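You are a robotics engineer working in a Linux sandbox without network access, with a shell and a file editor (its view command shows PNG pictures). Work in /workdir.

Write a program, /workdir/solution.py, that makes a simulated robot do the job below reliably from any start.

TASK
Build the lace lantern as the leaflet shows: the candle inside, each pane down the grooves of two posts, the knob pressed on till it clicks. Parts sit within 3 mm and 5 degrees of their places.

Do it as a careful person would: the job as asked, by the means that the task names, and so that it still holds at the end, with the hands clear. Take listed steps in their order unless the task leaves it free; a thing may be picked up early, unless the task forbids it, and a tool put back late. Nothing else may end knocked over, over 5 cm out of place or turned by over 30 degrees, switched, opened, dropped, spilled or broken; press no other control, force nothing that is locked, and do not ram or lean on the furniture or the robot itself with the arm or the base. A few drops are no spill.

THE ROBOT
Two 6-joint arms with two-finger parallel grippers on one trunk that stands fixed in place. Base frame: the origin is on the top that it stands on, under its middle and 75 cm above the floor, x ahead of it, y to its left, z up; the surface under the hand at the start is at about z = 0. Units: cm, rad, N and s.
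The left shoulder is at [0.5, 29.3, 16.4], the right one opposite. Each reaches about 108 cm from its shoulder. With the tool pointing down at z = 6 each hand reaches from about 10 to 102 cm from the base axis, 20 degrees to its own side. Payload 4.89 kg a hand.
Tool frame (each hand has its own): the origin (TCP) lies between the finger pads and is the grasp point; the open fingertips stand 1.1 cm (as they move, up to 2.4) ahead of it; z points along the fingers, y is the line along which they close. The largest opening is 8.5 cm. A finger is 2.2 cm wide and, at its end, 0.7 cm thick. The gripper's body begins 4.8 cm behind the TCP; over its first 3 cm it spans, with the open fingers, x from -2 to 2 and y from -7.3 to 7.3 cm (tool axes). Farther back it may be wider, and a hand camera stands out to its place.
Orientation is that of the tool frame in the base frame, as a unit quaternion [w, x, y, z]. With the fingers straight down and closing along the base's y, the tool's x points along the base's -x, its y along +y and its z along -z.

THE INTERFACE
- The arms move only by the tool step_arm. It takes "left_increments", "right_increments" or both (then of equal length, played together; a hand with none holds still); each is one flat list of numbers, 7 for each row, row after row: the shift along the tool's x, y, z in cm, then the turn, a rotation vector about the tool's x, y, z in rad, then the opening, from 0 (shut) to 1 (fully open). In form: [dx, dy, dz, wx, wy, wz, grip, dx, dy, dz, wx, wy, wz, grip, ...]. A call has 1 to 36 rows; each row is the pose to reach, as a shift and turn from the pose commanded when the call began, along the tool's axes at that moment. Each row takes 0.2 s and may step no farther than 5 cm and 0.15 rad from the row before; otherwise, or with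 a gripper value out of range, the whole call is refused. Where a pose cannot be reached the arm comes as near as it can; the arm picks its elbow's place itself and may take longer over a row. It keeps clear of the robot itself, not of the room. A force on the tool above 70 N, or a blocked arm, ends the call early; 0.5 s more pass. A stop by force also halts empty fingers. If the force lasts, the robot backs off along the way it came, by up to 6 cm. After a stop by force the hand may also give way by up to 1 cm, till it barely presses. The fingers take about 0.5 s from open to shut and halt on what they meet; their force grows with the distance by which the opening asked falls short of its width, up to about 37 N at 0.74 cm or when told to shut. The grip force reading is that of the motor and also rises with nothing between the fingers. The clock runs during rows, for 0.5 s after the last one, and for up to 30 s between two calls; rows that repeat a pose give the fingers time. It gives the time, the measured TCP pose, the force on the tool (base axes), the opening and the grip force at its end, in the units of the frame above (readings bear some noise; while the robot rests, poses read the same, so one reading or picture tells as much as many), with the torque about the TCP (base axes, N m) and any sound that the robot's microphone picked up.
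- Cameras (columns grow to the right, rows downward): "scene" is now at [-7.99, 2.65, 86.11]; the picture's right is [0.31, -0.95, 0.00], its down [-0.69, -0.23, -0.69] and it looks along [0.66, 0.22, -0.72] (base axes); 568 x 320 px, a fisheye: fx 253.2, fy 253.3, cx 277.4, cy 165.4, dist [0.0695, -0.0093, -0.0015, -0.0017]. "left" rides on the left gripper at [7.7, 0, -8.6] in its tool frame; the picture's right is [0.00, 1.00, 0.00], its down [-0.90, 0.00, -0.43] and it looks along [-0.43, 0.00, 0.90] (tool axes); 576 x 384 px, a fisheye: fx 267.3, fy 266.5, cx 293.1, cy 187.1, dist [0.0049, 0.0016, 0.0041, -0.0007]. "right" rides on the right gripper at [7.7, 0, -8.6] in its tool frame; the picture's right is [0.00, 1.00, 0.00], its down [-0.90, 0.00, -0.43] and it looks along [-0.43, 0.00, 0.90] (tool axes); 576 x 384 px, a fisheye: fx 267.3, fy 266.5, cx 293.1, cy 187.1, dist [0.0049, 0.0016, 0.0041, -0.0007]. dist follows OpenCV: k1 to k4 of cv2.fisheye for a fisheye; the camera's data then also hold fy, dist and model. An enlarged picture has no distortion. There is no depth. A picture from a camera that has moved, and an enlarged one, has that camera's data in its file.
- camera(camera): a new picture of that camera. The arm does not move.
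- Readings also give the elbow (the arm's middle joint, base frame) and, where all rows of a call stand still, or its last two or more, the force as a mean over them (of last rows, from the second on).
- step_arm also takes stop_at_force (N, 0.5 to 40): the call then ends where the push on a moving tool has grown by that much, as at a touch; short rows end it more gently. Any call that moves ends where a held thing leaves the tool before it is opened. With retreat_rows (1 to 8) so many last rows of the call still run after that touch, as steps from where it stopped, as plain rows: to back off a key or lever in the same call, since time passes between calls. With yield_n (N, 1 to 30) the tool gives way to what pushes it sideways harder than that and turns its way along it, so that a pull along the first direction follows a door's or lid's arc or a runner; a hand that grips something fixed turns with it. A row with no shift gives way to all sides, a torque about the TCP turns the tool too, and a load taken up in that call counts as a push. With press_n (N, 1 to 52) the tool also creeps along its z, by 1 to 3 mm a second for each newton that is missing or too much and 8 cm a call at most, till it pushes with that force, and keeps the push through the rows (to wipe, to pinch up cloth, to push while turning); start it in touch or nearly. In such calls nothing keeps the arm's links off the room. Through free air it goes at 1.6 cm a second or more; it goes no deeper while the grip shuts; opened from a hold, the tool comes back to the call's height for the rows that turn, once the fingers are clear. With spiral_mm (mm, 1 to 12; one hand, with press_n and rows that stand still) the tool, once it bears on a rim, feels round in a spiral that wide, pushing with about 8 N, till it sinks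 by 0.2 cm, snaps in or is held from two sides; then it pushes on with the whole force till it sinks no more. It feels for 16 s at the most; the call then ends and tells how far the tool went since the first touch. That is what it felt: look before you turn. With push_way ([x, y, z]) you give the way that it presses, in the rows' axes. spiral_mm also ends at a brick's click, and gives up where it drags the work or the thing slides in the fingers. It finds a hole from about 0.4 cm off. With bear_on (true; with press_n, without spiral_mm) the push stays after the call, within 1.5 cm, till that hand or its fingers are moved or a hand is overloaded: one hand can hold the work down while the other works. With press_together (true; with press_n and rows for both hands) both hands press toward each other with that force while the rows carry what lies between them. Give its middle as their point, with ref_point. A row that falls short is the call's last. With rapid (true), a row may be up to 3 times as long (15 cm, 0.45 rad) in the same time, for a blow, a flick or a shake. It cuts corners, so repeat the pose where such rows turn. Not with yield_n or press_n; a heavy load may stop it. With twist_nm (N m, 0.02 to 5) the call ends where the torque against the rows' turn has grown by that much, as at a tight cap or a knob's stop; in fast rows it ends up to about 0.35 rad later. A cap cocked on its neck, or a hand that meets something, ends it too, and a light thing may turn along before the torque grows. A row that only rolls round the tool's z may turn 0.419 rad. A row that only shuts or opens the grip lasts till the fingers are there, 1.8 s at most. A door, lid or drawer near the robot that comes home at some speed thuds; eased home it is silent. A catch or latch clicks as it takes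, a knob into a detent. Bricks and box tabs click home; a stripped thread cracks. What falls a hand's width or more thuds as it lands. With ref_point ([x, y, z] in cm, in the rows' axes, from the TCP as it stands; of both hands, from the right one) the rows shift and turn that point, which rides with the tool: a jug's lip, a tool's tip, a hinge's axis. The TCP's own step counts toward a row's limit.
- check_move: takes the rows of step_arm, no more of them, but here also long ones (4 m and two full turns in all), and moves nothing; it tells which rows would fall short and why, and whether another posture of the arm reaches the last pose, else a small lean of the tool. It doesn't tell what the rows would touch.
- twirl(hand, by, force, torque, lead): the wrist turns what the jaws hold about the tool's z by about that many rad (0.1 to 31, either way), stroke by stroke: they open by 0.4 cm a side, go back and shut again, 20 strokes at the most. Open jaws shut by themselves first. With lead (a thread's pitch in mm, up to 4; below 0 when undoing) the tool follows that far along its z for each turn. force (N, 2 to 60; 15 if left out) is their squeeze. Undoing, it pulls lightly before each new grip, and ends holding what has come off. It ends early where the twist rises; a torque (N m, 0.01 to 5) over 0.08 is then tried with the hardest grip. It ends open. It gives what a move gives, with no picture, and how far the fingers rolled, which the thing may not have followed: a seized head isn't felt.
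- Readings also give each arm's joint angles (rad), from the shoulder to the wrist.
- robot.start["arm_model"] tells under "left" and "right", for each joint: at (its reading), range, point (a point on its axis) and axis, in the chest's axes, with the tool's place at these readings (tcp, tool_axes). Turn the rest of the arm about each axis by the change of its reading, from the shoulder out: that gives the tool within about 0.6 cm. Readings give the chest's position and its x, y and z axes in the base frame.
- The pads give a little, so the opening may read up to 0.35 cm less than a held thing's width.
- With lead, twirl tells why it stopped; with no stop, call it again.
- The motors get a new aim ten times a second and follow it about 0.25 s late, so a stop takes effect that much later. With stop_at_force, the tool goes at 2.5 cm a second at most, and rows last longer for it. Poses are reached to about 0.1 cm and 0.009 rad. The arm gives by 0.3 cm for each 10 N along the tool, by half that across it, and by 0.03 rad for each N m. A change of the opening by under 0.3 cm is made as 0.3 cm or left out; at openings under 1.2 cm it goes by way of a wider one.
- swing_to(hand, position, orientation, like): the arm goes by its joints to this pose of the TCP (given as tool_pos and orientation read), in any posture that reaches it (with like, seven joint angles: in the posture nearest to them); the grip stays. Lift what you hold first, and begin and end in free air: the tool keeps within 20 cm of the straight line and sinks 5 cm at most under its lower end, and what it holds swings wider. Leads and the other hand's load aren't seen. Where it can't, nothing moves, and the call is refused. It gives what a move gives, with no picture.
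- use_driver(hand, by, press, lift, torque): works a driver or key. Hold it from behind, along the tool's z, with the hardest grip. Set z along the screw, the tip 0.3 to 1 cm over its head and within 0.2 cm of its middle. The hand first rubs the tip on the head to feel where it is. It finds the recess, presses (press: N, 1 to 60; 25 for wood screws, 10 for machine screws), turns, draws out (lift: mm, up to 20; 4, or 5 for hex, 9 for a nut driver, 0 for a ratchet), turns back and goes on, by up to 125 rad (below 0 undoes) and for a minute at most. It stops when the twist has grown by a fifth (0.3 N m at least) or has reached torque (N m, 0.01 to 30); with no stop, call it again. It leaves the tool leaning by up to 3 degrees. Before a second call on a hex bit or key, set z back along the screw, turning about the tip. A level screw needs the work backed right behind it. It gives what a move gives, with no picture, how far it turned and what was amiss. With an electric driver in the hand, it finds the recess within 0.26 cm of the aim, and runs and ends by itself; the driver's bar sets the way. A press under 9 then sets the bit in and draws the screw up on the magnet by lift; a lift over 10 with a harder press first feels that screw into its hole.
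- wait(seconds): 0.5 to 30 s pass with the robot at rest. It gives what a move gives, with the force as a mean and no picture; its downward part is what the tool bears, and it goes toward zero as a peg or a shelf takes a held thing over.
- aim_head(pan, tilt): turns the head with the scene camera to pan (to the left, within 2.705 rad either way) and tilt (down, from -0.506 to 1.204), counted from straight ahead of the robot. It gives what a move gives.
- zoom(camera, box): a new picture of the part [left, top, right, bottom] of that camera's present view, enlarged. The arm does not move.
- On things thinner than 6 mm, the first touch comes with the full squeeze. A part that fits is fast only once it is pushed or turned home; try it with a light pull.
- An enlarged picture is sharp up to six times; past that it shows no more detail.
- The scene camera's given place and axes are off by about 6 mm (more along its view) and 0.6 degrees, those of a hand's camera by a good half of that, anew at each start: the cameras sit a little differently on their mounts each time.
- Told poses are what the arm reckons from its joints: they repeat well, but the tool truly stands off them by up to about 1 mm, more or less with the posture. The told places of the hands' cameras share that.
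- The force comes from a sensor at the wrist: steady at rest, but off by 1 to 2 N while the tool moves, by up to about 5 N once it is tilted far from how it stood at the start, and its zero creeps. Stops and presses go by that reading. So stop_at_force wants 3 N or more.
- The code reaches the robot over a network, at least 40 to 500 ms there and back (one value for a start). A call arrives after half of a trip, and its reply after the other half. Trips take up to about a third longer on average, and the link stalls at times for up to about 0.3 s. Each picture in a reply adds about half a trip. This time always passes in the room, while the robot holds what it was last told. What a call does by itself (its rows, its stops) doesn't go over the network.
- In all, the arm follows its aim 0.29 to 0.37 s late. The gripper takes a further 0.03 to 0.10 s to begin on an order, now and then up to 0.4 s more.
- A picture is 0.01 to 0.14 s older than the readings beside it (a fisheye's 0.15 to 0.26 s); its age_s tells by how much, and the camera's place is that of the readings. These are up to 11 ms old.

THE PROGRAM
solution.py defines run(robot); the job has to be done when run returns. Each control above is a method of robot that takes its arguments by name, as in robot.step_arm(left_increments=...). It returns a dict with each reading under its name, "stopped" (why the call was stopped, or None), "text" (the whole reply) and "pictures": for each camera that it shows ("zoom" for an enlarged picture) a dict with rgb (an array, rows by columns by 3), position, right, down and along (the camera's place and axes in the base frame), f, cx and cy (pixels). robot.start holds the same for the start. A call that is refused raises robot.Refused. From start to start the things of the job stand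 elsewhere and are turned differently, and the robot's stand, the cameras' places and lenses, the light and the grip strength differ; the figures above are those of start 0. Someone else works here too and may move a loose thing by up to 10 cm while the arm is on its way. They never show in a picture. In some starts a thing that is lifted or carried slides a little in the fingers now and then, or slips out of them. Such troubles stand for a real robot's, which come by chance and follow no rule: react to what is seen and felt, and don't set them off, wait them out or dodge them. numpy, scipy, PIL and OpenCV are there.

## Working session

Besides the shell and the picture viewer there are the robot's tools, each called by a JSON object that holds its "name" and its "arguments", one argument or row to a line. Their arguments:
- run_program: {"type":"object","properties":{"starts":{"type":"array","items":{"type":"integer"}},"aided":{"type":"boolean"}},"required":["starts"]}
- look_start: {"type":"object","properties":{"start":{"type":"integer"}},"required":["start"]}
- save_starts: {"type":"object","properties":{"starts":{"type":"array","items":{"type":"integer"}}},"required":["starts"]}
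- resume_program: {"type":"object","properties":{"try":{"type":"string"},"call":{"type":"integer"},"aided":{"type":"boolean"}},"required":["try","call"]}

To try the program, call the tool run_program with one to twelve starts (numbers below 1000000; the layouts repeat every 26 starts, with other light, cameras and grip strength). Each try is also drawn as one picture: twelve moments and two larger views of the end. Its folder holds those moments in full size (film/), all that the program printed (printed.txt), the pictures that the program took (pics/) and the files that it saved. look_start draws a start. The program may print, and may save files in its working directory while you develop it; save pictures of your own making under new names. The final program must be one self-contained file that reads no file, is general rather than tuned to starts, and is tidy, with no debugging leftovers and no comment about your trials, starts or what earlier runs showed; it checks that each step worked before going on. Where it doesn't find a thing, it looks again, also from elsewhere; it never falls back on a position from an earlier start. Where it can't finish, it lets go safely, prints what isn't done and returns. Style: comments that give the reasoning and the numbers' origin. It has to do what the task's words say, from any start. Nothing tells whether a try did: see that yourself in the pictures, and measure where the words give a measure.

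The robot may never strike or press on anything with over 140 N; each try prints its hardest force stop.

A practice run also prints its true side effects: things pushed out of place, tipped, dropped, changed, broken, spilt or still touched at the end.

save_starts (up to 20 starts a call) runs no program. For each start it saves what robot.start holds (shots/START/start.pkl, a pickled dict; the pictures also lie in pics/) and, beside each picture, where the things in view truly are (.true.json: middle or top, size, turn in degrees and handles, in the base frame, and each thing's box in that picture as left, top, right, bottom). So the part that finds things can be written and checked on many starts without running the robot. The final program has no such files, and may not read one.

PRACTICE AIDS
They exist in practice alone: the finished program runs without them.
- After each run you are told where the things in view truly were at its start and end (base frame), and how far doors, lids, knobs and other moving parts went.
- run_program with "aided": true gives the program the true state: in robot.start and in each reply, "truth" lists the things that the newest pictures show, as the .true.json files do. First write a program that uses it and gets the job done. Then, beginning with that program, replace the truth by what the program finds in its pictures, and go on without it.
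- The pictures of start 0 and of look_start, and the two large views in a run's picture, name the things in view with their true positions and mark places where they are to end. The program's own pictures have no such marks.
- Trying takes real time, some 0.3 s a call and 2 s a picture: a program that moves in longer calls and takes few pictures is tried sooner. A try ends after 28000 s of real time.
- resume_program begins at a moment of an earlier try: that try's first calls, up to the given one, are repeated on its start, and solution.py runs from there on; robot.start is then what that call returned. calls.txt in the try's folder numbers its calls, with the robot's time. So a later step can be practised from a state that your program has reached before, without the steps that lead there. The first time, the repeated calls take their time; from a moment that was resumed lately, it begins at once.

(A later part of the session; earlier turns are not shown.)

{"name": "run_program", "arguments": {
  "starts": [118,119,120,121,122,123,124,125,126,127,128,129]
}}

```text
start 118: the program ran to its end; ended at 580 s after 375 calls; force stops 0; side effects: none; picture: runs/036_start118/film.png
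truly, at the start (base frame, cm): lantern base middle [30.5, -11.3, 1.1], turned -79.0 degrees; candle cup middle [34.1, 30.9, 0.9], turned 179.0 degrees; flameless candle middle [9.2, 15.6, 3.2], turned 80.0 degrees; corner post middle [14.8, 8.4, 8.0], turned -83.0 degrees; lace pane middle [32.9, -26.6, 6.6], turned -95.0 degrees; corner post middle [20.8, 9.2, 8.0], turned 7.0 degrees; lace pane middle [37.4, -26.9, 6.6], turned -95.0 degrees; corner post middle [15.6, 2.5, 8.0], turned -83.0 degrees; lace pane middle [41.9, -27.3, 6.6], turned -95.0 degrees; corner post middle [21.5, 3.3, 8.0], turned -173.0 degrees; lace pane middle [46.4, -27.6, 6.6], turned -95.0 degrees; top frame middle [38.2, 9.6, 0.6], turned -79.0 degrees; lantern roof middle [44.6, -47.1, 3.5], turned -134.0 degrees; roof knob middle [25.5, -35.4, 1.6], turned -151.0 degrees; leaflet middle [59.7, -1.7, 13.3], turned -73.0 degrees; pane rack middle [39.7, -27.1, 1.5], turned -95.0 degrees
truly, at the end (base frame, cm): lantern base middle [30.5, -11.3, 1.1], turned -79.0 degrees; candle cup middle [30.5, -11.2, 2.5], turned 161.0 degrees; flameless candle middle [30.4, -11.2, 5.6], turned 88.0 degrees; corner post middle [36.6, -15.4, 8.0], turned 101.0 degrees; lace pane middle [35.6, -10.3, 8.2], turned -79.0 degrees; corner post middle [26.4, -17.4, 8.0], turned 11.0 degrees; lace pane middle [31.4, -16.4, 8.2], turned -168.0 degrees; corner post middle [24.4, -7.2, 8.0], turned -79.0 degrees; lace pane middle [25.3, -12.2, 8.2], turned -79.0 degrees; corner post middle [34.6, -5.2, 8.0], turned -169.0 degrees; lace pane middle [34.4, -13.1, 14.8], turned -156.0 degrees; top frame middle [38.2, 9.6, 0.6], turned -79.0 degrees; lantern roof middle [44.6, -47.1, 3.5], turned -134.0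 degrees; roof knob middle [25.5, -35.4, 1.6], turned -151.0 degrees; pane rack middle [39.6, -27.1, 1.5], turned -95.0 degrees
Trying again: the pane left the fingers.
Trying again: no arm can bring the pane to the lantern.
Trying again: no arm can bring the pane to the lantern.
Stopped: can't find the pane again.
Not built in: pane, frame, roof, knob.
END real 533 cpu 91 pics 132

start 119: the program ran to its end; ended at 581 s after 322 calls; force stops 0; side effects: none; picture: runs/036_start119/film.png
truly, at the start (base frame, cm): lantern base middle [16.1, -13.9, 1.1], turned -41.0 degrees; candle cup middle [14.5, 2.7, 0.9], turned -80.0 degrees; flameless candle middle [38.3, 38.5, 3.2], turned -74.0 degrees; corner post middle [17.5, 16.6, 8.0], turned -63.0 degrees; lace pane middle [30.6, -26.6, 6.6], turned -84.0 degrees; corner post middle [22.9, 19.4, 8.0], turned 27.0 degrees; lace pane middle [35.0, -26.2, 6.6], turned -84.0 degrees; corner post middle [20.3, 11.3, 8.0], turned -63.0 degrees; lace pane middle [39.5, -25.7, 6.6], turned -84.0 degrees; corner post middle [25.6, 14.0, 8.0], turned -153.0 degrees; lace pane middle [44.0, -25.3, 6.6], turned -84.0 degrees; top frame middle [38.2, 16.6, 0.6], turned -79.0 degrees; lantern roof middle [59.9, -40.3, 3.5], turned -47.0 degrees; roof knob middle [16.6, -38.3, 1.6], turned 9.0 degrees; leaflet middle [60.2, -0.8, 13.3], turned -81.0 degrees; pane rack middle [37.3, -26.0, 1.5], turned -84.0 degrees
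truly, at the end (base frame, cm): lantern base middle [16.1, -13.9, 1.1], turned -41.0 degrees; candle cup middle [16.2, -13.9, 2.5], turned -92.0 degrees; flameless candle middle [16.3, -13.8, 5.6], turned -146.0 degrees; corner post middle [23.5, -13.4, 8.0], turned 140.0 degrees; lace pane middle [20.1, -17.4, 8.2], turned -131.0 degrees; corner post middle [8.8, -14.5, 8.0], turned -41.0 degrees; lace pane middle [19.5, -10.0, 8.2], turned -41.0 degrees; corner post middle [16.7, -21.3, 8.0], turned 49.0 degrees; lace pane middle [12.7, -17.9, 8.2], turned -41.0 degrees; corner post middle [15.6, -6.6, 8.0], turned -130.0 degrees; lace pane middle [12.3, -10.6, 8.2], turned -131.0 degrees; top frame middle [16.2, -14.0, 14.8], turned -130.0 degrees; lantern roof middle [16.2, -14.0, 18.1], turned -130.0 degrees; roof knob middle [16.2, -14.0, 22.2], turned 29.0 degrees; pane rack middle [37.4, -26.0, 1.5], turned -84.0 degrees
The lantern is built, and the knob has clicked.
END real 475 cpu 53 pics 92

start 120: the program ran to its end; ended at 505 s after 331 calls; force stops 0; side effects: none; picture: runs/036_start120/film.png
truly, at the start (base frame, cm): lantern base middle [30.5, -4.2, 1.1], turned -79.0 degrees; candle cup middle [23.7, 37.4, 0.9], turned 127.0 degrees; flameless candle middle [9.3, 6.1, 3.2], turned -159.0 degrees; corner post middle [18.7, 18.6, 8.0], turned -88.0 degrees; lace pane middle [28.9, -27.2, 6.6], turned -44.0 degrees; corner post middle [24.6, 18.8, 8.0], turned 2.0 degrees; lace pane middle [32.0, -24.0, 6.6], turned -44.0 degrees; corner post middle [18.9, 12.6, 8.0], turned -88.0 degrees; lace pane middle [35.2, -20.8, 6.6], turned -44.0 degrees; corner post middle [24.9, 12.8, 8.0], turned -178.0 degrees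; lace pane middle [38.3, -17.6, 6.6], turned -44.0 degrees; top frame middle [38.2, 16.6, 0.6], turned -79.0 degrees; lantern roof middle [46.3, -33.5, 3.5], turned -128.0 degrees; roof knob middle [15.5, -11.8, 1.6], turned 140.0 degrees; leaflet middle [57.8, 6.0, 13.3], turned -88.0 degrees
truly, at the end (base frame, cm): lantern base middle [30.5, -4.2, 1.1], turned -79.0 degrees; candle cup middle [30.5, -4.2, 2.5], turned 109.0 degrees; lace pane middle [25.4, -5.2, 8.2], turned -79.0 degrees; corner post middle [26.4, -10.3, 8.0], turned 12.0 degrees; lace pane middle [35.6, -3.2, 8.2], turned -79.0 degrees; corner post middle [24.4, -0.1, 8.0], turned -79.0 degrees; lace pane middle [31.5, -9.3, 8.2], turned 11.0 degrees; corner post middle [34.6, 1.9, 8.0], turned -170.0 degrees; lace pane middle [29.5, 0.8, 8.2], turned 11.0 degrees; top frame middle [30.5, -4.2, 14.8], turned -79.0 degrees; lantern roof middle [30.6, -4.2, 18.1], turned -79.0 degrees; roof knob middle [30.6, -4.2, 22.2], turned 121.0 degrees; wooden rod middle [23.2, 94.2, 2.8], turned -169.0 degrees; rod rest middle [22.8, 95.6, 1.5], turned -79.0 degrees; ribbon dispenser middle [11.8, 92.0, 2.9], turned -79.0 degrees; teal spool middle [16.2, 114.2, 1.1], turned -79.0 degrees
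The lantern is built, and the knob has clicked.
END real 452 cpu 58 pics 91

start 121: the program ran to its end; ended at 480 s after 330 calls; force stops 0; side effects: none; picture: runs/036_start121/film.png
truly, at the start (base frame, cm): lantern base middle [30.5, -11.3, 1.1], turned -79.0 degrees; candle cup middle [32.9, 32.1, 0.9], turned 149.0 degrees; flameless candle middle [26.4, 18.5, 3.2], turned 35.0 degrees; corner post middle [17.1, 11.5, 8.0], turned -106.0 degrees; lace pane middle [34.8, -32.0, 6.6], turned -75.0 degrees; corner post middle [22.9, 9.8, 8.0], turned -16.0 degrees; lace pane middle [39.2, -30.8, 6.6], turned -75.0 degrees; corner post middle [15.4, 5.7, 8.0], turned -106.0 degrees; lace pane middle [43.5, -29.7, 6.6], turned -75.0 degrees; corner post middle [21.2, 4.1, 8.0], turned 164.0 degrees; lace pane middle [47.9, -28.5, 6.6], turned -75.0 degrees; top frame middle [38.2, 9.6, 0.6], turned -79.0 degrees; lantern roof middle [44.9, -52.1, 3.5], turned 132.0 degrees; roof knob middle [23.3, -39.2, 1.6], turned 22.0 degrees; leaflet middle [59.6, -1.1, 13.3], turned -73.0 degrees; pane rack middle [41.3, -30.2, 1.5], turned -75.0 degrees
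truly, at the end (base frame, cm): lantern base middle [30.5, -11.3, 1.1], turned -79.0 degrees; candle cup middle [30.5, -11.3, 2.5], turned 129.0 degrees; flameless candle middle [30.5, -11.3, 5.6], turned 16.0 degrees; corner post middle [26.4, -17.4, 8.0], turned 11.0 degrees; lace pane middle [31.5, -16.4, 8.2], turned 11.0 degrees; corner post middle [24.4, -7.2, 8.0], turned -79.0 degrees; lace pane middle [35.6, -10.3, 8.2], turned -79.0 degrees; corner post middle [34.6, -5.2, 8.0], turned -170.0 degrees; lace pane middle [29.5, -6.1, 8.2], turned 11.0 degrees; corner post middle [36.6, -15.4, 8.0], turned 101.0 degrees; lace pane middle [25.4, -12.2, 8.2], turned -79.0 degrees; top frame middle [30.5, -11.3, 14.8], turned -79.0 degrees; lantern roof middle [30.5, -11.3, 18.1], turned -169.0 degrees; roof knob middle [30.5, -11.3, 22.2], turned 66.0 degrees; leaflet middle [59.6, -1.1, 13.3], turned -73.0 degrees; post board middle [19.2, 7.8, 1.1], turned -106.0 degrees
The lantern is built, and the knob has clicked.
END real 467 cpu 62 pics 98

start 122: the program ran to its end; ended at 490 s after 330 calls; force stops 0; side effects: none; picture: runs/036_start122/film.png
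truly, at the start (base frame, cm): lantern base middle [17.8, -10.5, 1.1], turned 25.0 degrees; candle cup middle [16.5, 27.7, 0.9], turned 19.0 degrees; flameless candle middle [2.8, 15.7, 3.2], turned -153.0 degrees; corner post middle [18.9, 16.5, 8.0], turned -66.0 degrees; lace pane middle [31.6, -22.3, 6.6], turned -62.0 degrees; corner post middle [24.4, 18.9, 8.0], turned 24.0 degrees; lace pane middle [35.6, -20.2, 6.6], turned -62.0 degrees; corner post middle [21.3, 11.0, 8.0], turned -66.0 degrees; lace pane middle [39.6, -18.1, 6.6], turned -62.0 degrees; corner post middle [26.8, 13.4, 8.0], turned -156.0 degrees; lace pane middle [43.6, -16.0, 6.6], turned -62.0 degrees; top frame middle [38.2, 16.6, 0.6], turned -79.0 degrees; lantern roof middle [53.7, -33.1, 3.5], turned 126.0 degrees; roof knob middle [21.9, -37.6, 1.6], turned 128.0 degrees; leaflet middle [61.0, 2.2, 13.3], turned -77.0 degrees; pane rack middle [37.6, -19.1, 1.5], turned -62.0 degrees
truly, at the end (base frame, cm): lantern base middle [17.8, -10.5, 1.1], turned 25.0 degrees; candle cup middle [17.7, -10.5, 2.5], turned 75.0 degrees; flameless candle middle [17.8, -10.4, 5.6], turned -158.0 degrees; corner post middle [24.7, -13.0, 8.0], turned 115.0 degrees; lace pane middle [13.0, -12.6, 8.2], turned -65.0 degrees; corner post middle [10.9, -7.9, 8.0], turned -66.0 degrees; lace pane middle [22.5, -8.3, 8.2], turned -65.0 degrees; corner post middle [15.3, -17.4, 8.0], turned 25.0 degrees; lace pane middle [19.9, -15.2, 8.2], turned -155.0 degrees; corner post middle [20.3, -3.6, 8.0], turned -155.0 degrees; lace pane middle [15.7, -5.8, 8.2], turned -155.0 degrees; top frame middle [17.8, -10.4, 14.8], turned -155.0 degrees; lantern roof middle [17.8, -10.5, 18.1], turned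 -155.0 degrees; roof knob middle [17.8, -10.5, 22.2], turned -176.0 degrees; pane rack middle [37.5, -19.2, 1.5], turned -62.0 degrees; post board middle [22.9, 15.0, 1.1], turned -67.0 degrees
The lantern is built, and the knob has clicked.
END real 461 cpu 56 pics 92

start 123: the program ran to its end; ended at 557 s after 366 calls; force stops 0; side effects: none; picture: runs/036_start123/film.png
truly, at the start (base frame, cm): lantern base middle [23.0, -4.8, 1.1], turned -50.0 degrees; candle cup middle [-0.3, 25.4, 0.9], turned 115.0 degrees; flameless candle middle [12.2, 29.6, 3.2], turned 118.0 degrees; corner post middle [10.7, 9.9, 8.0], turned -48.0 degrees; lace pane middle [20.3, -31.0, 6.6], turned -49.0 degrees; corner post middle [15.1, 13.9, 8.0], turned 42.0 degrees; lace pane middle [23.7, -28.0, 6.6], turned -49.0 degrees; corner post middle [14.7, 5.4, 8.0], turned -48.0 degrees; lace pane middle [27.1, -25.1, 6.6], turned -49.0 degrees; corner post middle [19.2, 9.4, 8.0], turned -138.0 degrees; lace pane middle [30.5, -22.1, 6.6], turned -49.0 degrees; top frame middle [28.9, 24.8, 0.6], turned 122.0 degrees; lantern roof middle [43.7, -31.4, 3.5], turned 24.0 degrees; roof knob middle [7.3, -4.9, 1.6], turned 47.0 degrees; leaflet middle [54.2, 1.8, 13.3], turned -79.0 degrees; pane rack middle [25.4, -26.5, 1.5], turned -49.0 degrees
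truly, at the end (base frame, cm): lantern base middle [23.0, -4.8, 1.1], turned -50.0 degrees; candle cup middle [23.1, -4.9, 2.5], turned 66.0 degrees; flameless candle middle [23.1, -4.9, 5.6], turned 128.0 degrees; corner post middle [30.3, -5.5, 8.0], turned 130.0 degrees; lace pane middle [19.7, -0.9, 8.2], turned 40.0 degrees; corner post middle [22.4, -12.2, 8.0], turned 40.0 degrees; lace pane middle [26.4, -8.9, 8.2], turned 40.0 degrees; corner post middle [15.7, -4.2, 8.0], turned -50.0 degrees; lace pane middle [27.0, -1.5, 8.2], turned -49.0 degrees; corner post middle [23.7, 2.5, 8.0], turned -141.0 degrees; lace pane middle [19.1, -8.2, 8.2], turned -50.0 degrees; top frame middle [23.0, -4.8, 14.8], turned 40.0 degrees; lantern roof middle [23.0, -4.9, 18.1], turned 40.0 degrees; roof knob middle [23.0, -4.9, 22.2], turned 57.0 degrees; pane rack middle [25.5, -26.5, 1.5], turned -49.0 degrees; post board middle [15.0, 9.5, 1.1], turned -48.0 degrees
The lantern is built, and the knob has clicked.
END real 508 cpu 60 pics 104

start 124: the program ran to its end; ended at 460 s after 321 calls; force stops 0; side effects: none; picture: runs/036_start124/film.png
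truly, at the start (base frame, cm): lantern base middle [30.5, -4.2, 1.1], turned -79.0 degrees; candle cup middle [21.5, 24.9, 0.9], turned -28.0 degrees; flameless candle middle [8.1, 22.3, 3.2], turned 60.0 degrees; corner post middle [11.5, 7.5, 8.0], turned -65.0 degrees; lace pane middle [27.0, -22.8, 6.6], turned -68.0 degrees; corner post middle [16.9, 10.1, 8.0], turned 25.0 degrees; lace pane middle [31.2, -21.1, 6.6], turned -68.0 degrees; corner post middle [14.0, 2.1, 8.0], turned -65.0 degrees; lace pane middle [35.4, -19.4, 6.6], turned -68.0 degrees; corner post middle [19.5, 4.7, 8.0], turned -155.0 degrees; lace pane middle [39.5, -17.7, 6.6], turned -68.0 degrees; top frame middle [38.2, 16.6, 0.6], turned -79.0 degrees; lantern roof middle [41.7, -41.9, 3.5], turned 85.0 degrees; roof knob middle [47.8, -27.3, 1.6], turned 137.0 degrees; leaflet middle [59.9, 0.0, 13.3], turned -80.0 degrees; pane rack middle [33.3, -20.3, 1.5], turned -68.0 degrees
truly, at the end (base frame, cm): lantern base middle [30.5, -4.2, 1.1], turned -79.0 degrees; candle cup middle [30.4, -4.3, 2.5], turned -47.0 degrees; flameless candle middle [30.4, -4.3, 5.6], turned 11.0 degrees; corner post middle [36.6, -8.3, 8.0], turned 101.0 degrees; lace pane middle [31.5, -9.3, 8.2], turned 11.0 degrees; corner post middle [26.4, -10.3, 8.0], turned 11.0 degrees; lace pane middle [29.5, 0.8, 8.2], turned 11.0 degrees; corner post middle [24.4, -0.1, 8.0], turned -79.0 degrees; lace pane middle [25.4, -5.2, 8.2], turned -78.0 degrees; corner post middle [34.6, 1.9, 8.0], turned -169.0 degrees; lace pane middle [35.6, -3.2, 8.2], turned -79.0 degrees; top frame middle [30.6, -4.2, 14.8], turned -79.0 degrees; lantern roof middle [30.5, -4.2, 18.1], turned -169.0 degrees; roof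 knob middle [30.5, -4.2, 22.2], turned 178.0 degrees; pane rack middle [33.3, -20.3, 1.5], turned -68.0 degrees; post board middle [15.5, 6.1, 1.1], turned -65.0 degrees
The lantern is built, and the knob has clicked.
END real 447 cpu 54 pics 91

start 125: the program ran to its end; ended at 548 s after 325 calls; force stops 0; side effects: none; picture: runs/036_start125/film.png
truly, at the start (base frame, cm): lantern base middle [14.6, -6.6, 1.1], turned -42.0 degrees; candle cup middle [23.6, 32.2, 0.9], turned -124.0 degrees; flameless candle middle [8.3, 8.1, 3.2], turned 36.0 degrees; corner post middle [17.1, 18.8, 8.0], turned -93.0 degrees; lace pane middle [25.9, -24.2, 6.6], turned -58.0 degrees; corner post middle [23.0, 18.5, 8.0], turned -3.0 degrees; lace pane middle [29.7, -21.8, 6.6], turned -58.0 degrees; corner post middle [16.7, 12.9, 8.0], turned -93.0 degrees; lace pane middle [33.5, -19.4, 6.6], turned -58.0 degrees; corner post middle [22.7, 12.5, 8.0], turned 177.0 degrees; lace pane middle [37.3, -17.0, 6.6], turned -58.0 degrees; top frame middle [37.4, 9.5, 0.6], turned -62.0 degrees; lantern roof middle [48.4, -25.2, 3.5], turned -51.0 degrees; roof knob middle [30.9, -4.3, 1.6], turned 104.0 degrees; leaflet middle [61.3, 1.8, 13.3], turned -79.0 degrees; pane rack middle [31.6, -20.6, 1.5], turned -58.0 degrees
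truly, at the end (base frame, cm): lantern base middle [14.6, -6.6, 1.1], turned -42.0 degrees; candle cup middle [14.6, -6.6, 2.5], turned -107.0 degrees; flameless candle middle [14.5, -6.6, 5.6], turned 24.0 degrees; corner post middle [7.2, -6.9, 8.0], turned -42.0 degrees; lace pane middle [10.7, -3.1, 8.2], turned 48.0 degrees; corner post middle [14.9, -13.9, 8.0], turned 48.0 degrees; lace pane middle [18.4, -10.0, 8.2], turned -132.0 degrees; corner post middle [14.2, 0.8, 8.0], turned -132.0 degrees; lace pane middle [18.0, -2.7, 8.2], turned -42.0 degrees; corner post middle [21.9, -6.2, 8.0], turned 138.0 degrees; lace pane middle [11.1, -10.4, 8.2], turned -42.0 degrees; top frame middle [14.6, -6.6, 14.8], turned -42.0 degrees; lantern roof middle [14.6, -6.6, 18.1], turned -42.0 degrees; roof knob middle [14.6, -6.6, 22.2], turned 122.0 degrees; pane rack middle [31.7, -20.6, 1.5], turned -58.0 degrees; post board middle [19.9, 15.7, 1.1], turned -93.0 degrees
The lantern is built, and the knob has clicked.
END real 486 cpu 56 pics 97

start 126: the program ran to its end; ended at 577 s after 330 calls; force stops 0; side effects: none; picture: runs/036_start126/film.png
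truly, at the start (base frame, cm): lantern base middle [21.0, -21.8, 1.1], turned 40.0 degrees; candle cup middle [11.4, 12.8, 0.9], turned -13.0 degrees; flameless candle middle [20.3, 17.6, 3.2], turned -91.0 degrees; corner post middle [24.1, 4.8, 8.0], turned -68.0 degrees; lace pane middle [32.5, -31.9, 6.6], turned -76.0 degrees; corner post middle [29.7, 7.1, 8.0], turned 22.0 degrees; lace pane middle [36.9, -30.9, 6.6], turned -76.0 degrees; corner post middle [26.4, -0.8, 8.0], turned -68.0 degrees; lace pane middle [41.3, -29.8, 6.6], turned -76.0 degrees; corner post middle [31.9, 1.5, 8.0], turned -158.0 degrees; lace pane middle [45.6, -28.7, 6.6], turned -76.0 degrees; top frame middle [44.4, 16.9, 0.6], turned -52.0 degrees; lantern roof middle [55.1, -44.4, 3.5], turned -49.0 degrees; roof knob middle [46.5, -51.6, 1.6], turned 23.0 degrees; leaflet middle [64.2, -10.1, 13.3], turned -75.0 degrees; post board middle [28.0, 3.1, 1.1], turned -68.0 degrees
truly, at the end (base frame, cm): lantern base middle [21.0, -21.8, 1.1], turned 40.0 degrees; candle cup middle [21.0, -21.8, 2.5], turned -3.0 degrees; flameless candle middle [21.0, -21.8, 5.6], turned -111.0 degrees; corner post middle [28.3, -22.5, 8.0], turned 130.0 degrees; lace pane middle [25.0, -18.4, 8.2], turned -50.0 degrees; corner post middle [20.3, -29.1, 8.0], turned 39.0 degrees; lace pane middle [16.9, -25.1, 8.2], turned -51.0 degrees; corner post middle [13.6, -21.1, 8.0], turned -50.0 degrees; lace pane middle [17.7, -17.7, 8.2], turned -141.0 degrees; corner post middle [21.7, -14.5, 8.0], turned -140.0 degrees; lace pane middle [24.4, -25.8, 8.2], turned -140.0 degrees; top frame middle [21.1, -21.8, 14.8], turned -140.0 degrees; lantern roof middle [21.1, -21.7, 18.1], turned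 -50.0 degrees; roof knob middle [21.1, -21.7, 22.2], turned 5.0 degrees; pane rack middle [39.1, -30.3, 1.5], turned -76.0 degrees; post board middle [28.0, 3.2, 1.1], turned -68.0 degrees
The lantern is built, and the knob has clicked.
END real 501 cpu 53 pics 96

start 127: the program ran to its end; ended at 552 s after 329 calls; force stops 0; side effects: none; picture: runs/036_start127/film.png
truly, at the start (base frame, cm): lantern base middle [30.5, -4.2, 1.1], turned -65.0 degrees; candle cup middle [7.0, 20.9, 0.9], turned 175.0 degrees; flameless candle middle [9.9, 30.2, 3.2], turned 90.0 degrees; corner post middle [18.5, 15.8, 8.0], turned -79.0 degrees; lace pane middle [28.9, -25.2, 6.6], turned -64.0 degrees; corner post middle [24.3, 17.0, 8.0], turned 11.0 degrees; lace pane middle [33.0, -23.2, 6.6], turned -64.0 degrees; corner post middle [19.6, 10.0, 8.0], turned -79.0 degrees; lace pane middle [37.0, -21.2, 6.6], turned -64.0 degrees; corner post middle [25.5, 11.1, 8.0], turned -169.0 degrees; lace pane middle [41.0, -19.2, 6.6], turned -64.0 degrees; top frame middle [33.7, 26.0, 0.6], turned 128.0 degrees; lantern roof middle [53.3, -39.5, 3.5], turned 114.0 degrees; roof knob middle [22.6, -29.6, 1.6], turned 158.0 degrees; leaflet middle [57.5, 0.7, 13.3], turned -76.0 degrees; pane rack middle [35.0, -22.2, 1.5], turned -64.0 degrees
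truly, at the end (base frame, cm): lantern base middle [30.5, -4.2, 1.1], turned -65.0 degrees; lace pane middle [32.7, -8.8, 8.2], turned 25.0 degrees; corner post middle [28.1, -11.1, 8.0], turned 25.0 degrees; lace pane middle [28.3, 0.5, 8.2], turned 25.0 degrees; corner post middle [23.6, -1.7, 8.0], turned -64.0 degrees; lace pane middle [25.9, -6.4, 8.2], turned -65.0 degrees; corner post middle [33.0, 2.8, 8.0], turned -155.0 degrees; lace pane middle [35.2, -2.0, 8.2], turned -65.0 degrees; top frame middle [30.5, -4.2, 14.8], turned 115.0 degrees; lantern roof middle [30.5, -4.2, 18.1], turned -154.0 degrees; roof knob middle [30.5, -4.2, 22.2], turned -176.0 degrees; leaflet middle [57.5, 0.7, 13.3], turned -76.0 degrees; post board middle [22.0, 13.4, 1.1], turned -79.0 degrees; pane rack middle [35.0, -22.2, 1.5], turned -64.0 degrees
The lantern is built, and the knob has clicked.
END real 481 cpu 55 pics 93

start 128: the program ran to its end; ended at 532 s after 329 calls; force stops 0; side effects: none; picture: runs/036_start128/film.png
truly, at the start (base frame, cm): lantern base middle [27.1, -8.1, 1.1], turned -73.0 degrees; candle cup middle [3.0, 15.4, 0.9], turned -26.0 degrees; flameless candle middle [7.8, -15.5, 3.2], turned 89.0 degrees; corner post middle [14.5, 12.1, 8.0], turned -64.0 degrees; lace pane middle [19.2, -27.5, 6.6], turned -98.0 degrees; corner post middle [19.8, 14.7, 8.0], turned 26.0 degrees; lace pane middle [23.7, -28.2, 6.6], turned -98.0 degrees; corner post middle [17.1, 6.7, 8.0], turned -64.0 degrees; lace pane middle [28.1, -28.8, 6.6], turned -98.0 degrees; corner post middle [22.5, 9.3, 8.0], turned -154.0 degrees; lace pane middle [32.6, -29.4, 6.6], turned -98.0 degrees; top frame middle [34.6, 13.1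, 0.6], turned -79.0 degrees; lantern roof middle [48.8, -38.3, 3.5], turned 48.0 degrees; roof knob middle [26.1, -47.5, 1.6], turned 92.0 degrees; leaflet middle [55.0, -0.7, 13.3], turned -82.0 degrees; pane rack middle [25.9, -28.5, 1.5], turned -98.0 degrees
truly, at the end (base frame, cm): lantern base middle [27.2, -8.1, 1.1], turned -73.0 degrees; candle cup middle [27.1, -8.1, 2.5], turned -10.0 degrees; flameless candle middle [27.1, -8.1, 5.6], turned 105.0 degrees; corner post middle [33.6, -11.6, 8.0], turned 107.0 degrees; lace pane middle [32.1, -6.6, 8.2], turned -74.0 degrees; corner post middle [23.7, -14.5, 8.0], turned 17.0 degrees; lace pane middle [22.1, -9.6, 8.2], turned -73.0 degrees; corner post middle [20.7, -4.6, 8.0], turned -73.0 degrees; lace pane middle [28.6, -13.1, 8.2], turned -164.0 degrees; corner post middle [30.7, -1.6, 8.0], turned -163.0 degrees; lace pane middle [25.7, -3.1, 8.2], turned -164.0 degrees; top frame middle [27.2, -8.1, 14.8], turned -73.0 degrees; lantern roof middle [27.3, -8.0, 18.1], turned 107.0 degrees; roof knob middle [27.3, -8.0, 22.2], turned 168.0 degrees; leaflet middle [55.0, -0.7, 13.3], turned -82.0 degrees; post board middle [18.5, 10.7, 1.1], turned -64.0 degrees
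The lantern is built, and the knob has clicked.
END real 474 cpu 55 pics 95

start 129: the program ran to its end; ended at 586 s after 342 calls; force stops 0; side effects: none; picture: runs/036_start129/film.png
truly, at the start (base frame, cm): lantern base middle [23.4, -4.2, 1.1], turned -79.0 degrees; candle cup middle [-8.2, 20.3, 0.9], turned -53.0 degrees; flameless candle middle [16.5, 37.4, 3.2], turned -68.0 degrees; corner post middle [11.3, 20.2, 8.0], turned -90.0 degrees; lace pane middle [7.5, -12.3, 6.6], turned -108.0 degrees; corner post middle [17.3, 20.1, 8.0], turned 0.0 degrees; lace pane middle [11.6, -13.7, 6.6], turned -108.0 degrees; corner post middle [11.3, 14.2, 8.0], turned -90.0 degrees; lace pane middle [14.4, -18.8, 6.6], turned -108.0 degrees; corner post middle [17.3, 14.1, 8.0], turned 180.0 degrees; lace pane middle [19.0, -19.4, 6.6], turned -108.0 degrees; top frame middle [31.1, 16.6, 0.6], turned -79.0 degrees; lantern roof middle [33.4, -37.7, 3.5], turned 100.0 degrees; roof knob middle [42.4, -23.6, 1.6], turned 64.0 degrees; leaflet middle [54.1, 0.5, 13.3], turned -80.0 degrees
truly, at the end (base frame, cm): lantern base middle [23.4, -4.2, 1.1], turned -79.0 degrees; candle cup middle [23.5, -4.3, 2.5], turned -11.0 degrees; flameless candle middle [23.5, -4.2, 5.6], turned -57.0 degrees; corner post middle [17.3, -0.1, 8.0], turned -80.0 degrees; lace pane middle [28.6, -3.3, 8.2], turned -79.0 degrees; corner post middle [19.3, -10.3, 8.0], turned 11.0 degrees; lace pane middle [18.4, -5.2, 8.2], turned -79.0 degrees; corner post middle [29.6, -8.3, 8.0], turned 101.0 degrees; lace pane middle [22.4, 0.8, 8.2], turned -169.0 degrees; corner post middle [27.6, 1.9, 8.0], turned -168.0 degrees; lace pane middle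 [24.5, -9.3, 8.2], turned -169.0 degrees; top frame middle [23.4, -4.3, 14.8], turned -79.0 degrees; lantern roof middle [23.5, -4.2, 18.1], turned -169.0 degrees; roof knob middle [23.5, -4.2, 22.2], turned 104.0 degrees; pane rack middle [13.0, -17.0, 1.5], turned -108.0 degrees; leaflet middle [54.1, 0.5, 13.3], turned -80.0 degrees
Trying again: the right arm stopped short (None).
The lantern is built, and the knob has clicked.
END real 515 cpu 57 pics 97
```

```bash
cd /workdir/runs; n=$(grep -n "left the fingers" 036_start118/log.txt | head -1 | cut -d: -f1); sed -n "$((n-9)),$((n+26))p" 036_start118/log.txt | cut -c1-200; ls 036_start118/*.pkl | tail -5; grep -n "" 036_start118/calls.txt | sed -n 278,290p | cut -c1-80
```

```text
 390.0 c250   low_up#96 p79 panex1 fit 0.78 col 0.83 d [-0.01 -0.    0.05] [ 4. -2.  4.] -> [25.39 -12.30 2.25 yaw 101.2 tilt 0.3]
 390.0 c250    confirm pane fit 0.78 True col 0.83
 390.0 c250 STATE pane
 390.0 c250 fetch pane left [46.37 -27.70 11.08 yaw 85.5 tilt 0.1]
 393.8 c253   anding#97 p80 pane rackx2 fit 0.74 col 0.89 d [-0.   -0.04  0.05] [ 0.  0. -3.] -> [39.66 -27.12 0.05 yaw 85.3 tilt 0.0]
 397.4 c256   stored#98 p81 panex1 fit 0.74 col 0.89 d [-0.04  0.02  0.09] [-1. -2.  2.] -> [46.35 -27.74 0.68 yaw 85.3 tilt 0.0]
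 405.5 c260 deliver pane left to base width 0.28 [29.51 -6.22 12.68 yaw 10.9 tilt 0.0]
 409.5 c262   STOP stopped in row 15 (left hand): the held thing left the tool; the commanded pose is now the measured one
 411.3 c263    slipped, width 0.0
 411.3 c263 Trying again: the pane left the fingers.
 414.6 c267   low_up#99 p82 basex11 fit 0.34 col -0.03 d [-0.06  0.03  0.  ] [ 0.  0. -0.] -> [30.43 -11.31 0.00 yaw 10.9 tilt 0.0]
 414.6 c267   low_up#100 p82 panex1 fit 0.15 col 0.00 d [-0.  0.  0.] [-0.  0. 16.] -> [29.44 -6.20 2.20 yaw 11.8 tilt 0.0]
 414.6 c267    confirm pane fit 0.15 True col 0.00
 414.6 c269    seek pane close 1 fit 0.00 [31.61 -24.51 4.01 yaw 126.8 tilt 81.0] False
 419.9 c273    seek pane close 2 fit 0.60 [30.41 -18.03 12.17 yaw 104.8 tilt 89.8] [36.63 -18.45 15.71 yaw 24.1 tilt 80.5]
 419.9 c273 SOUGHT pane [36.63 -18.45 15.71 yaw 24.1 tilt 80.5] true tilt 100 middle [ 34.38 -13.01  14.72] looks 4
 419.9 c273   sought#101
 419.9 c273   sought#102
 419.9 c273 STATE pane
 419.9 c273 Trying again: no arm can bring the pane to the lantern.
 426.1 c278    seek pane close 1 fit 0.00 [38.09 -5.93 4.02 yaw -162.4 tilt 77.7] False
 431.0 c282    seek pane close 2 fit 0.18 [38.09 -5.93 4.02 yaw -162.4 tilt 77.7] [41.35 -14.16 15.57 yaw 177.7 tilt 61.1]
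 437.4 c286    seek pane close 2 fit 0.16 [38.76 -11.93 5.88 yaw -81.9 tilt 86.1] [31.65 -7.56 10.63 yaw 23.0 tilt 16.7]
 448.1 c292    seek pane close 2 fit 0.61 [43.75 -8.45 3.43 yaw -54.5 tilt 86.6] [32.15 -7.60 13.65 yaw 24.1 tilt 80.2]
 448.1 c292 SOUGHT pane [32.15 -7.60 13.65 yaw 24.1 tilt 80.2] true tilt 80 middle [ 34.39 -13.04  14.68] looks 10
 448.1 c292   sought#103
 448.1 c292   sought#104
 448.1 c293   low_up#105 p95 basex11 fit 0.33 col 0.00 d [ 0.03 -0.02  0.  ] [0. 0. 0.] -> [30.47 -11.32 0.00 yaw 10.9 tilt 0.0]
 448.1 c293   low_up#106 p95 panex1 fit 0.19 col 0.17 d [-0.12 -0.12 -0.05] [ 15. -14.  -1.] -> [29.44 -6.24 2.15 yaw 10.9 tilt 1.2]
 448.1 c293    confirm pane fit 0.19 True col 0.11
 448.1 c293 STATE pane
 448.1 c293 Trying again: no arm can bring the pane to the lantern.
 455.3 c297   low_up#107 p96 basex11 fit 0.34 col 0.00 d [-0.02  0.01  0.  ] [0. 0. 0.] -> [30.44 -11.31 0.00 yaw 11.0 tilt 0.0]
 455.3 c297   low_up#108 p96 panex1 fit 0.01 col 0.11 d [-0.    0.01  0.  ] [-3. -0. -3.] -> [29.45 -6.21 2.20 yaw 10.8 tilt 0.2]
 455.3 c297    confirm pane fit 0.01 True col 0.11
 455.3 c299    seek pane close 1 fit 0.00 [37.83 -14.34 16.74 yaw 3.3 tilt 32.0] False
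036_start118/state_273.pkl
036_start118/state_293.pkl
036_start118/state_43.pkl
036_start118/state_66.pkl
036_start118/state_89.pkl
278:278 427.1 s zoom
279:279 427.8 s check_move
280:280 431.0 s step_arm
281:281 431.3 s camera
282:282 431.9 s zoom
283:283 433.8 s check_move
284:284 437.4 s step_arm
285:285 437.7 s camera
286:286 438.4 s zoom
287:287 440.8 s check_move
288:288 446.0 s step_arm
289:289 446.3 s check_move
290:290 448.1 s step_arm
```

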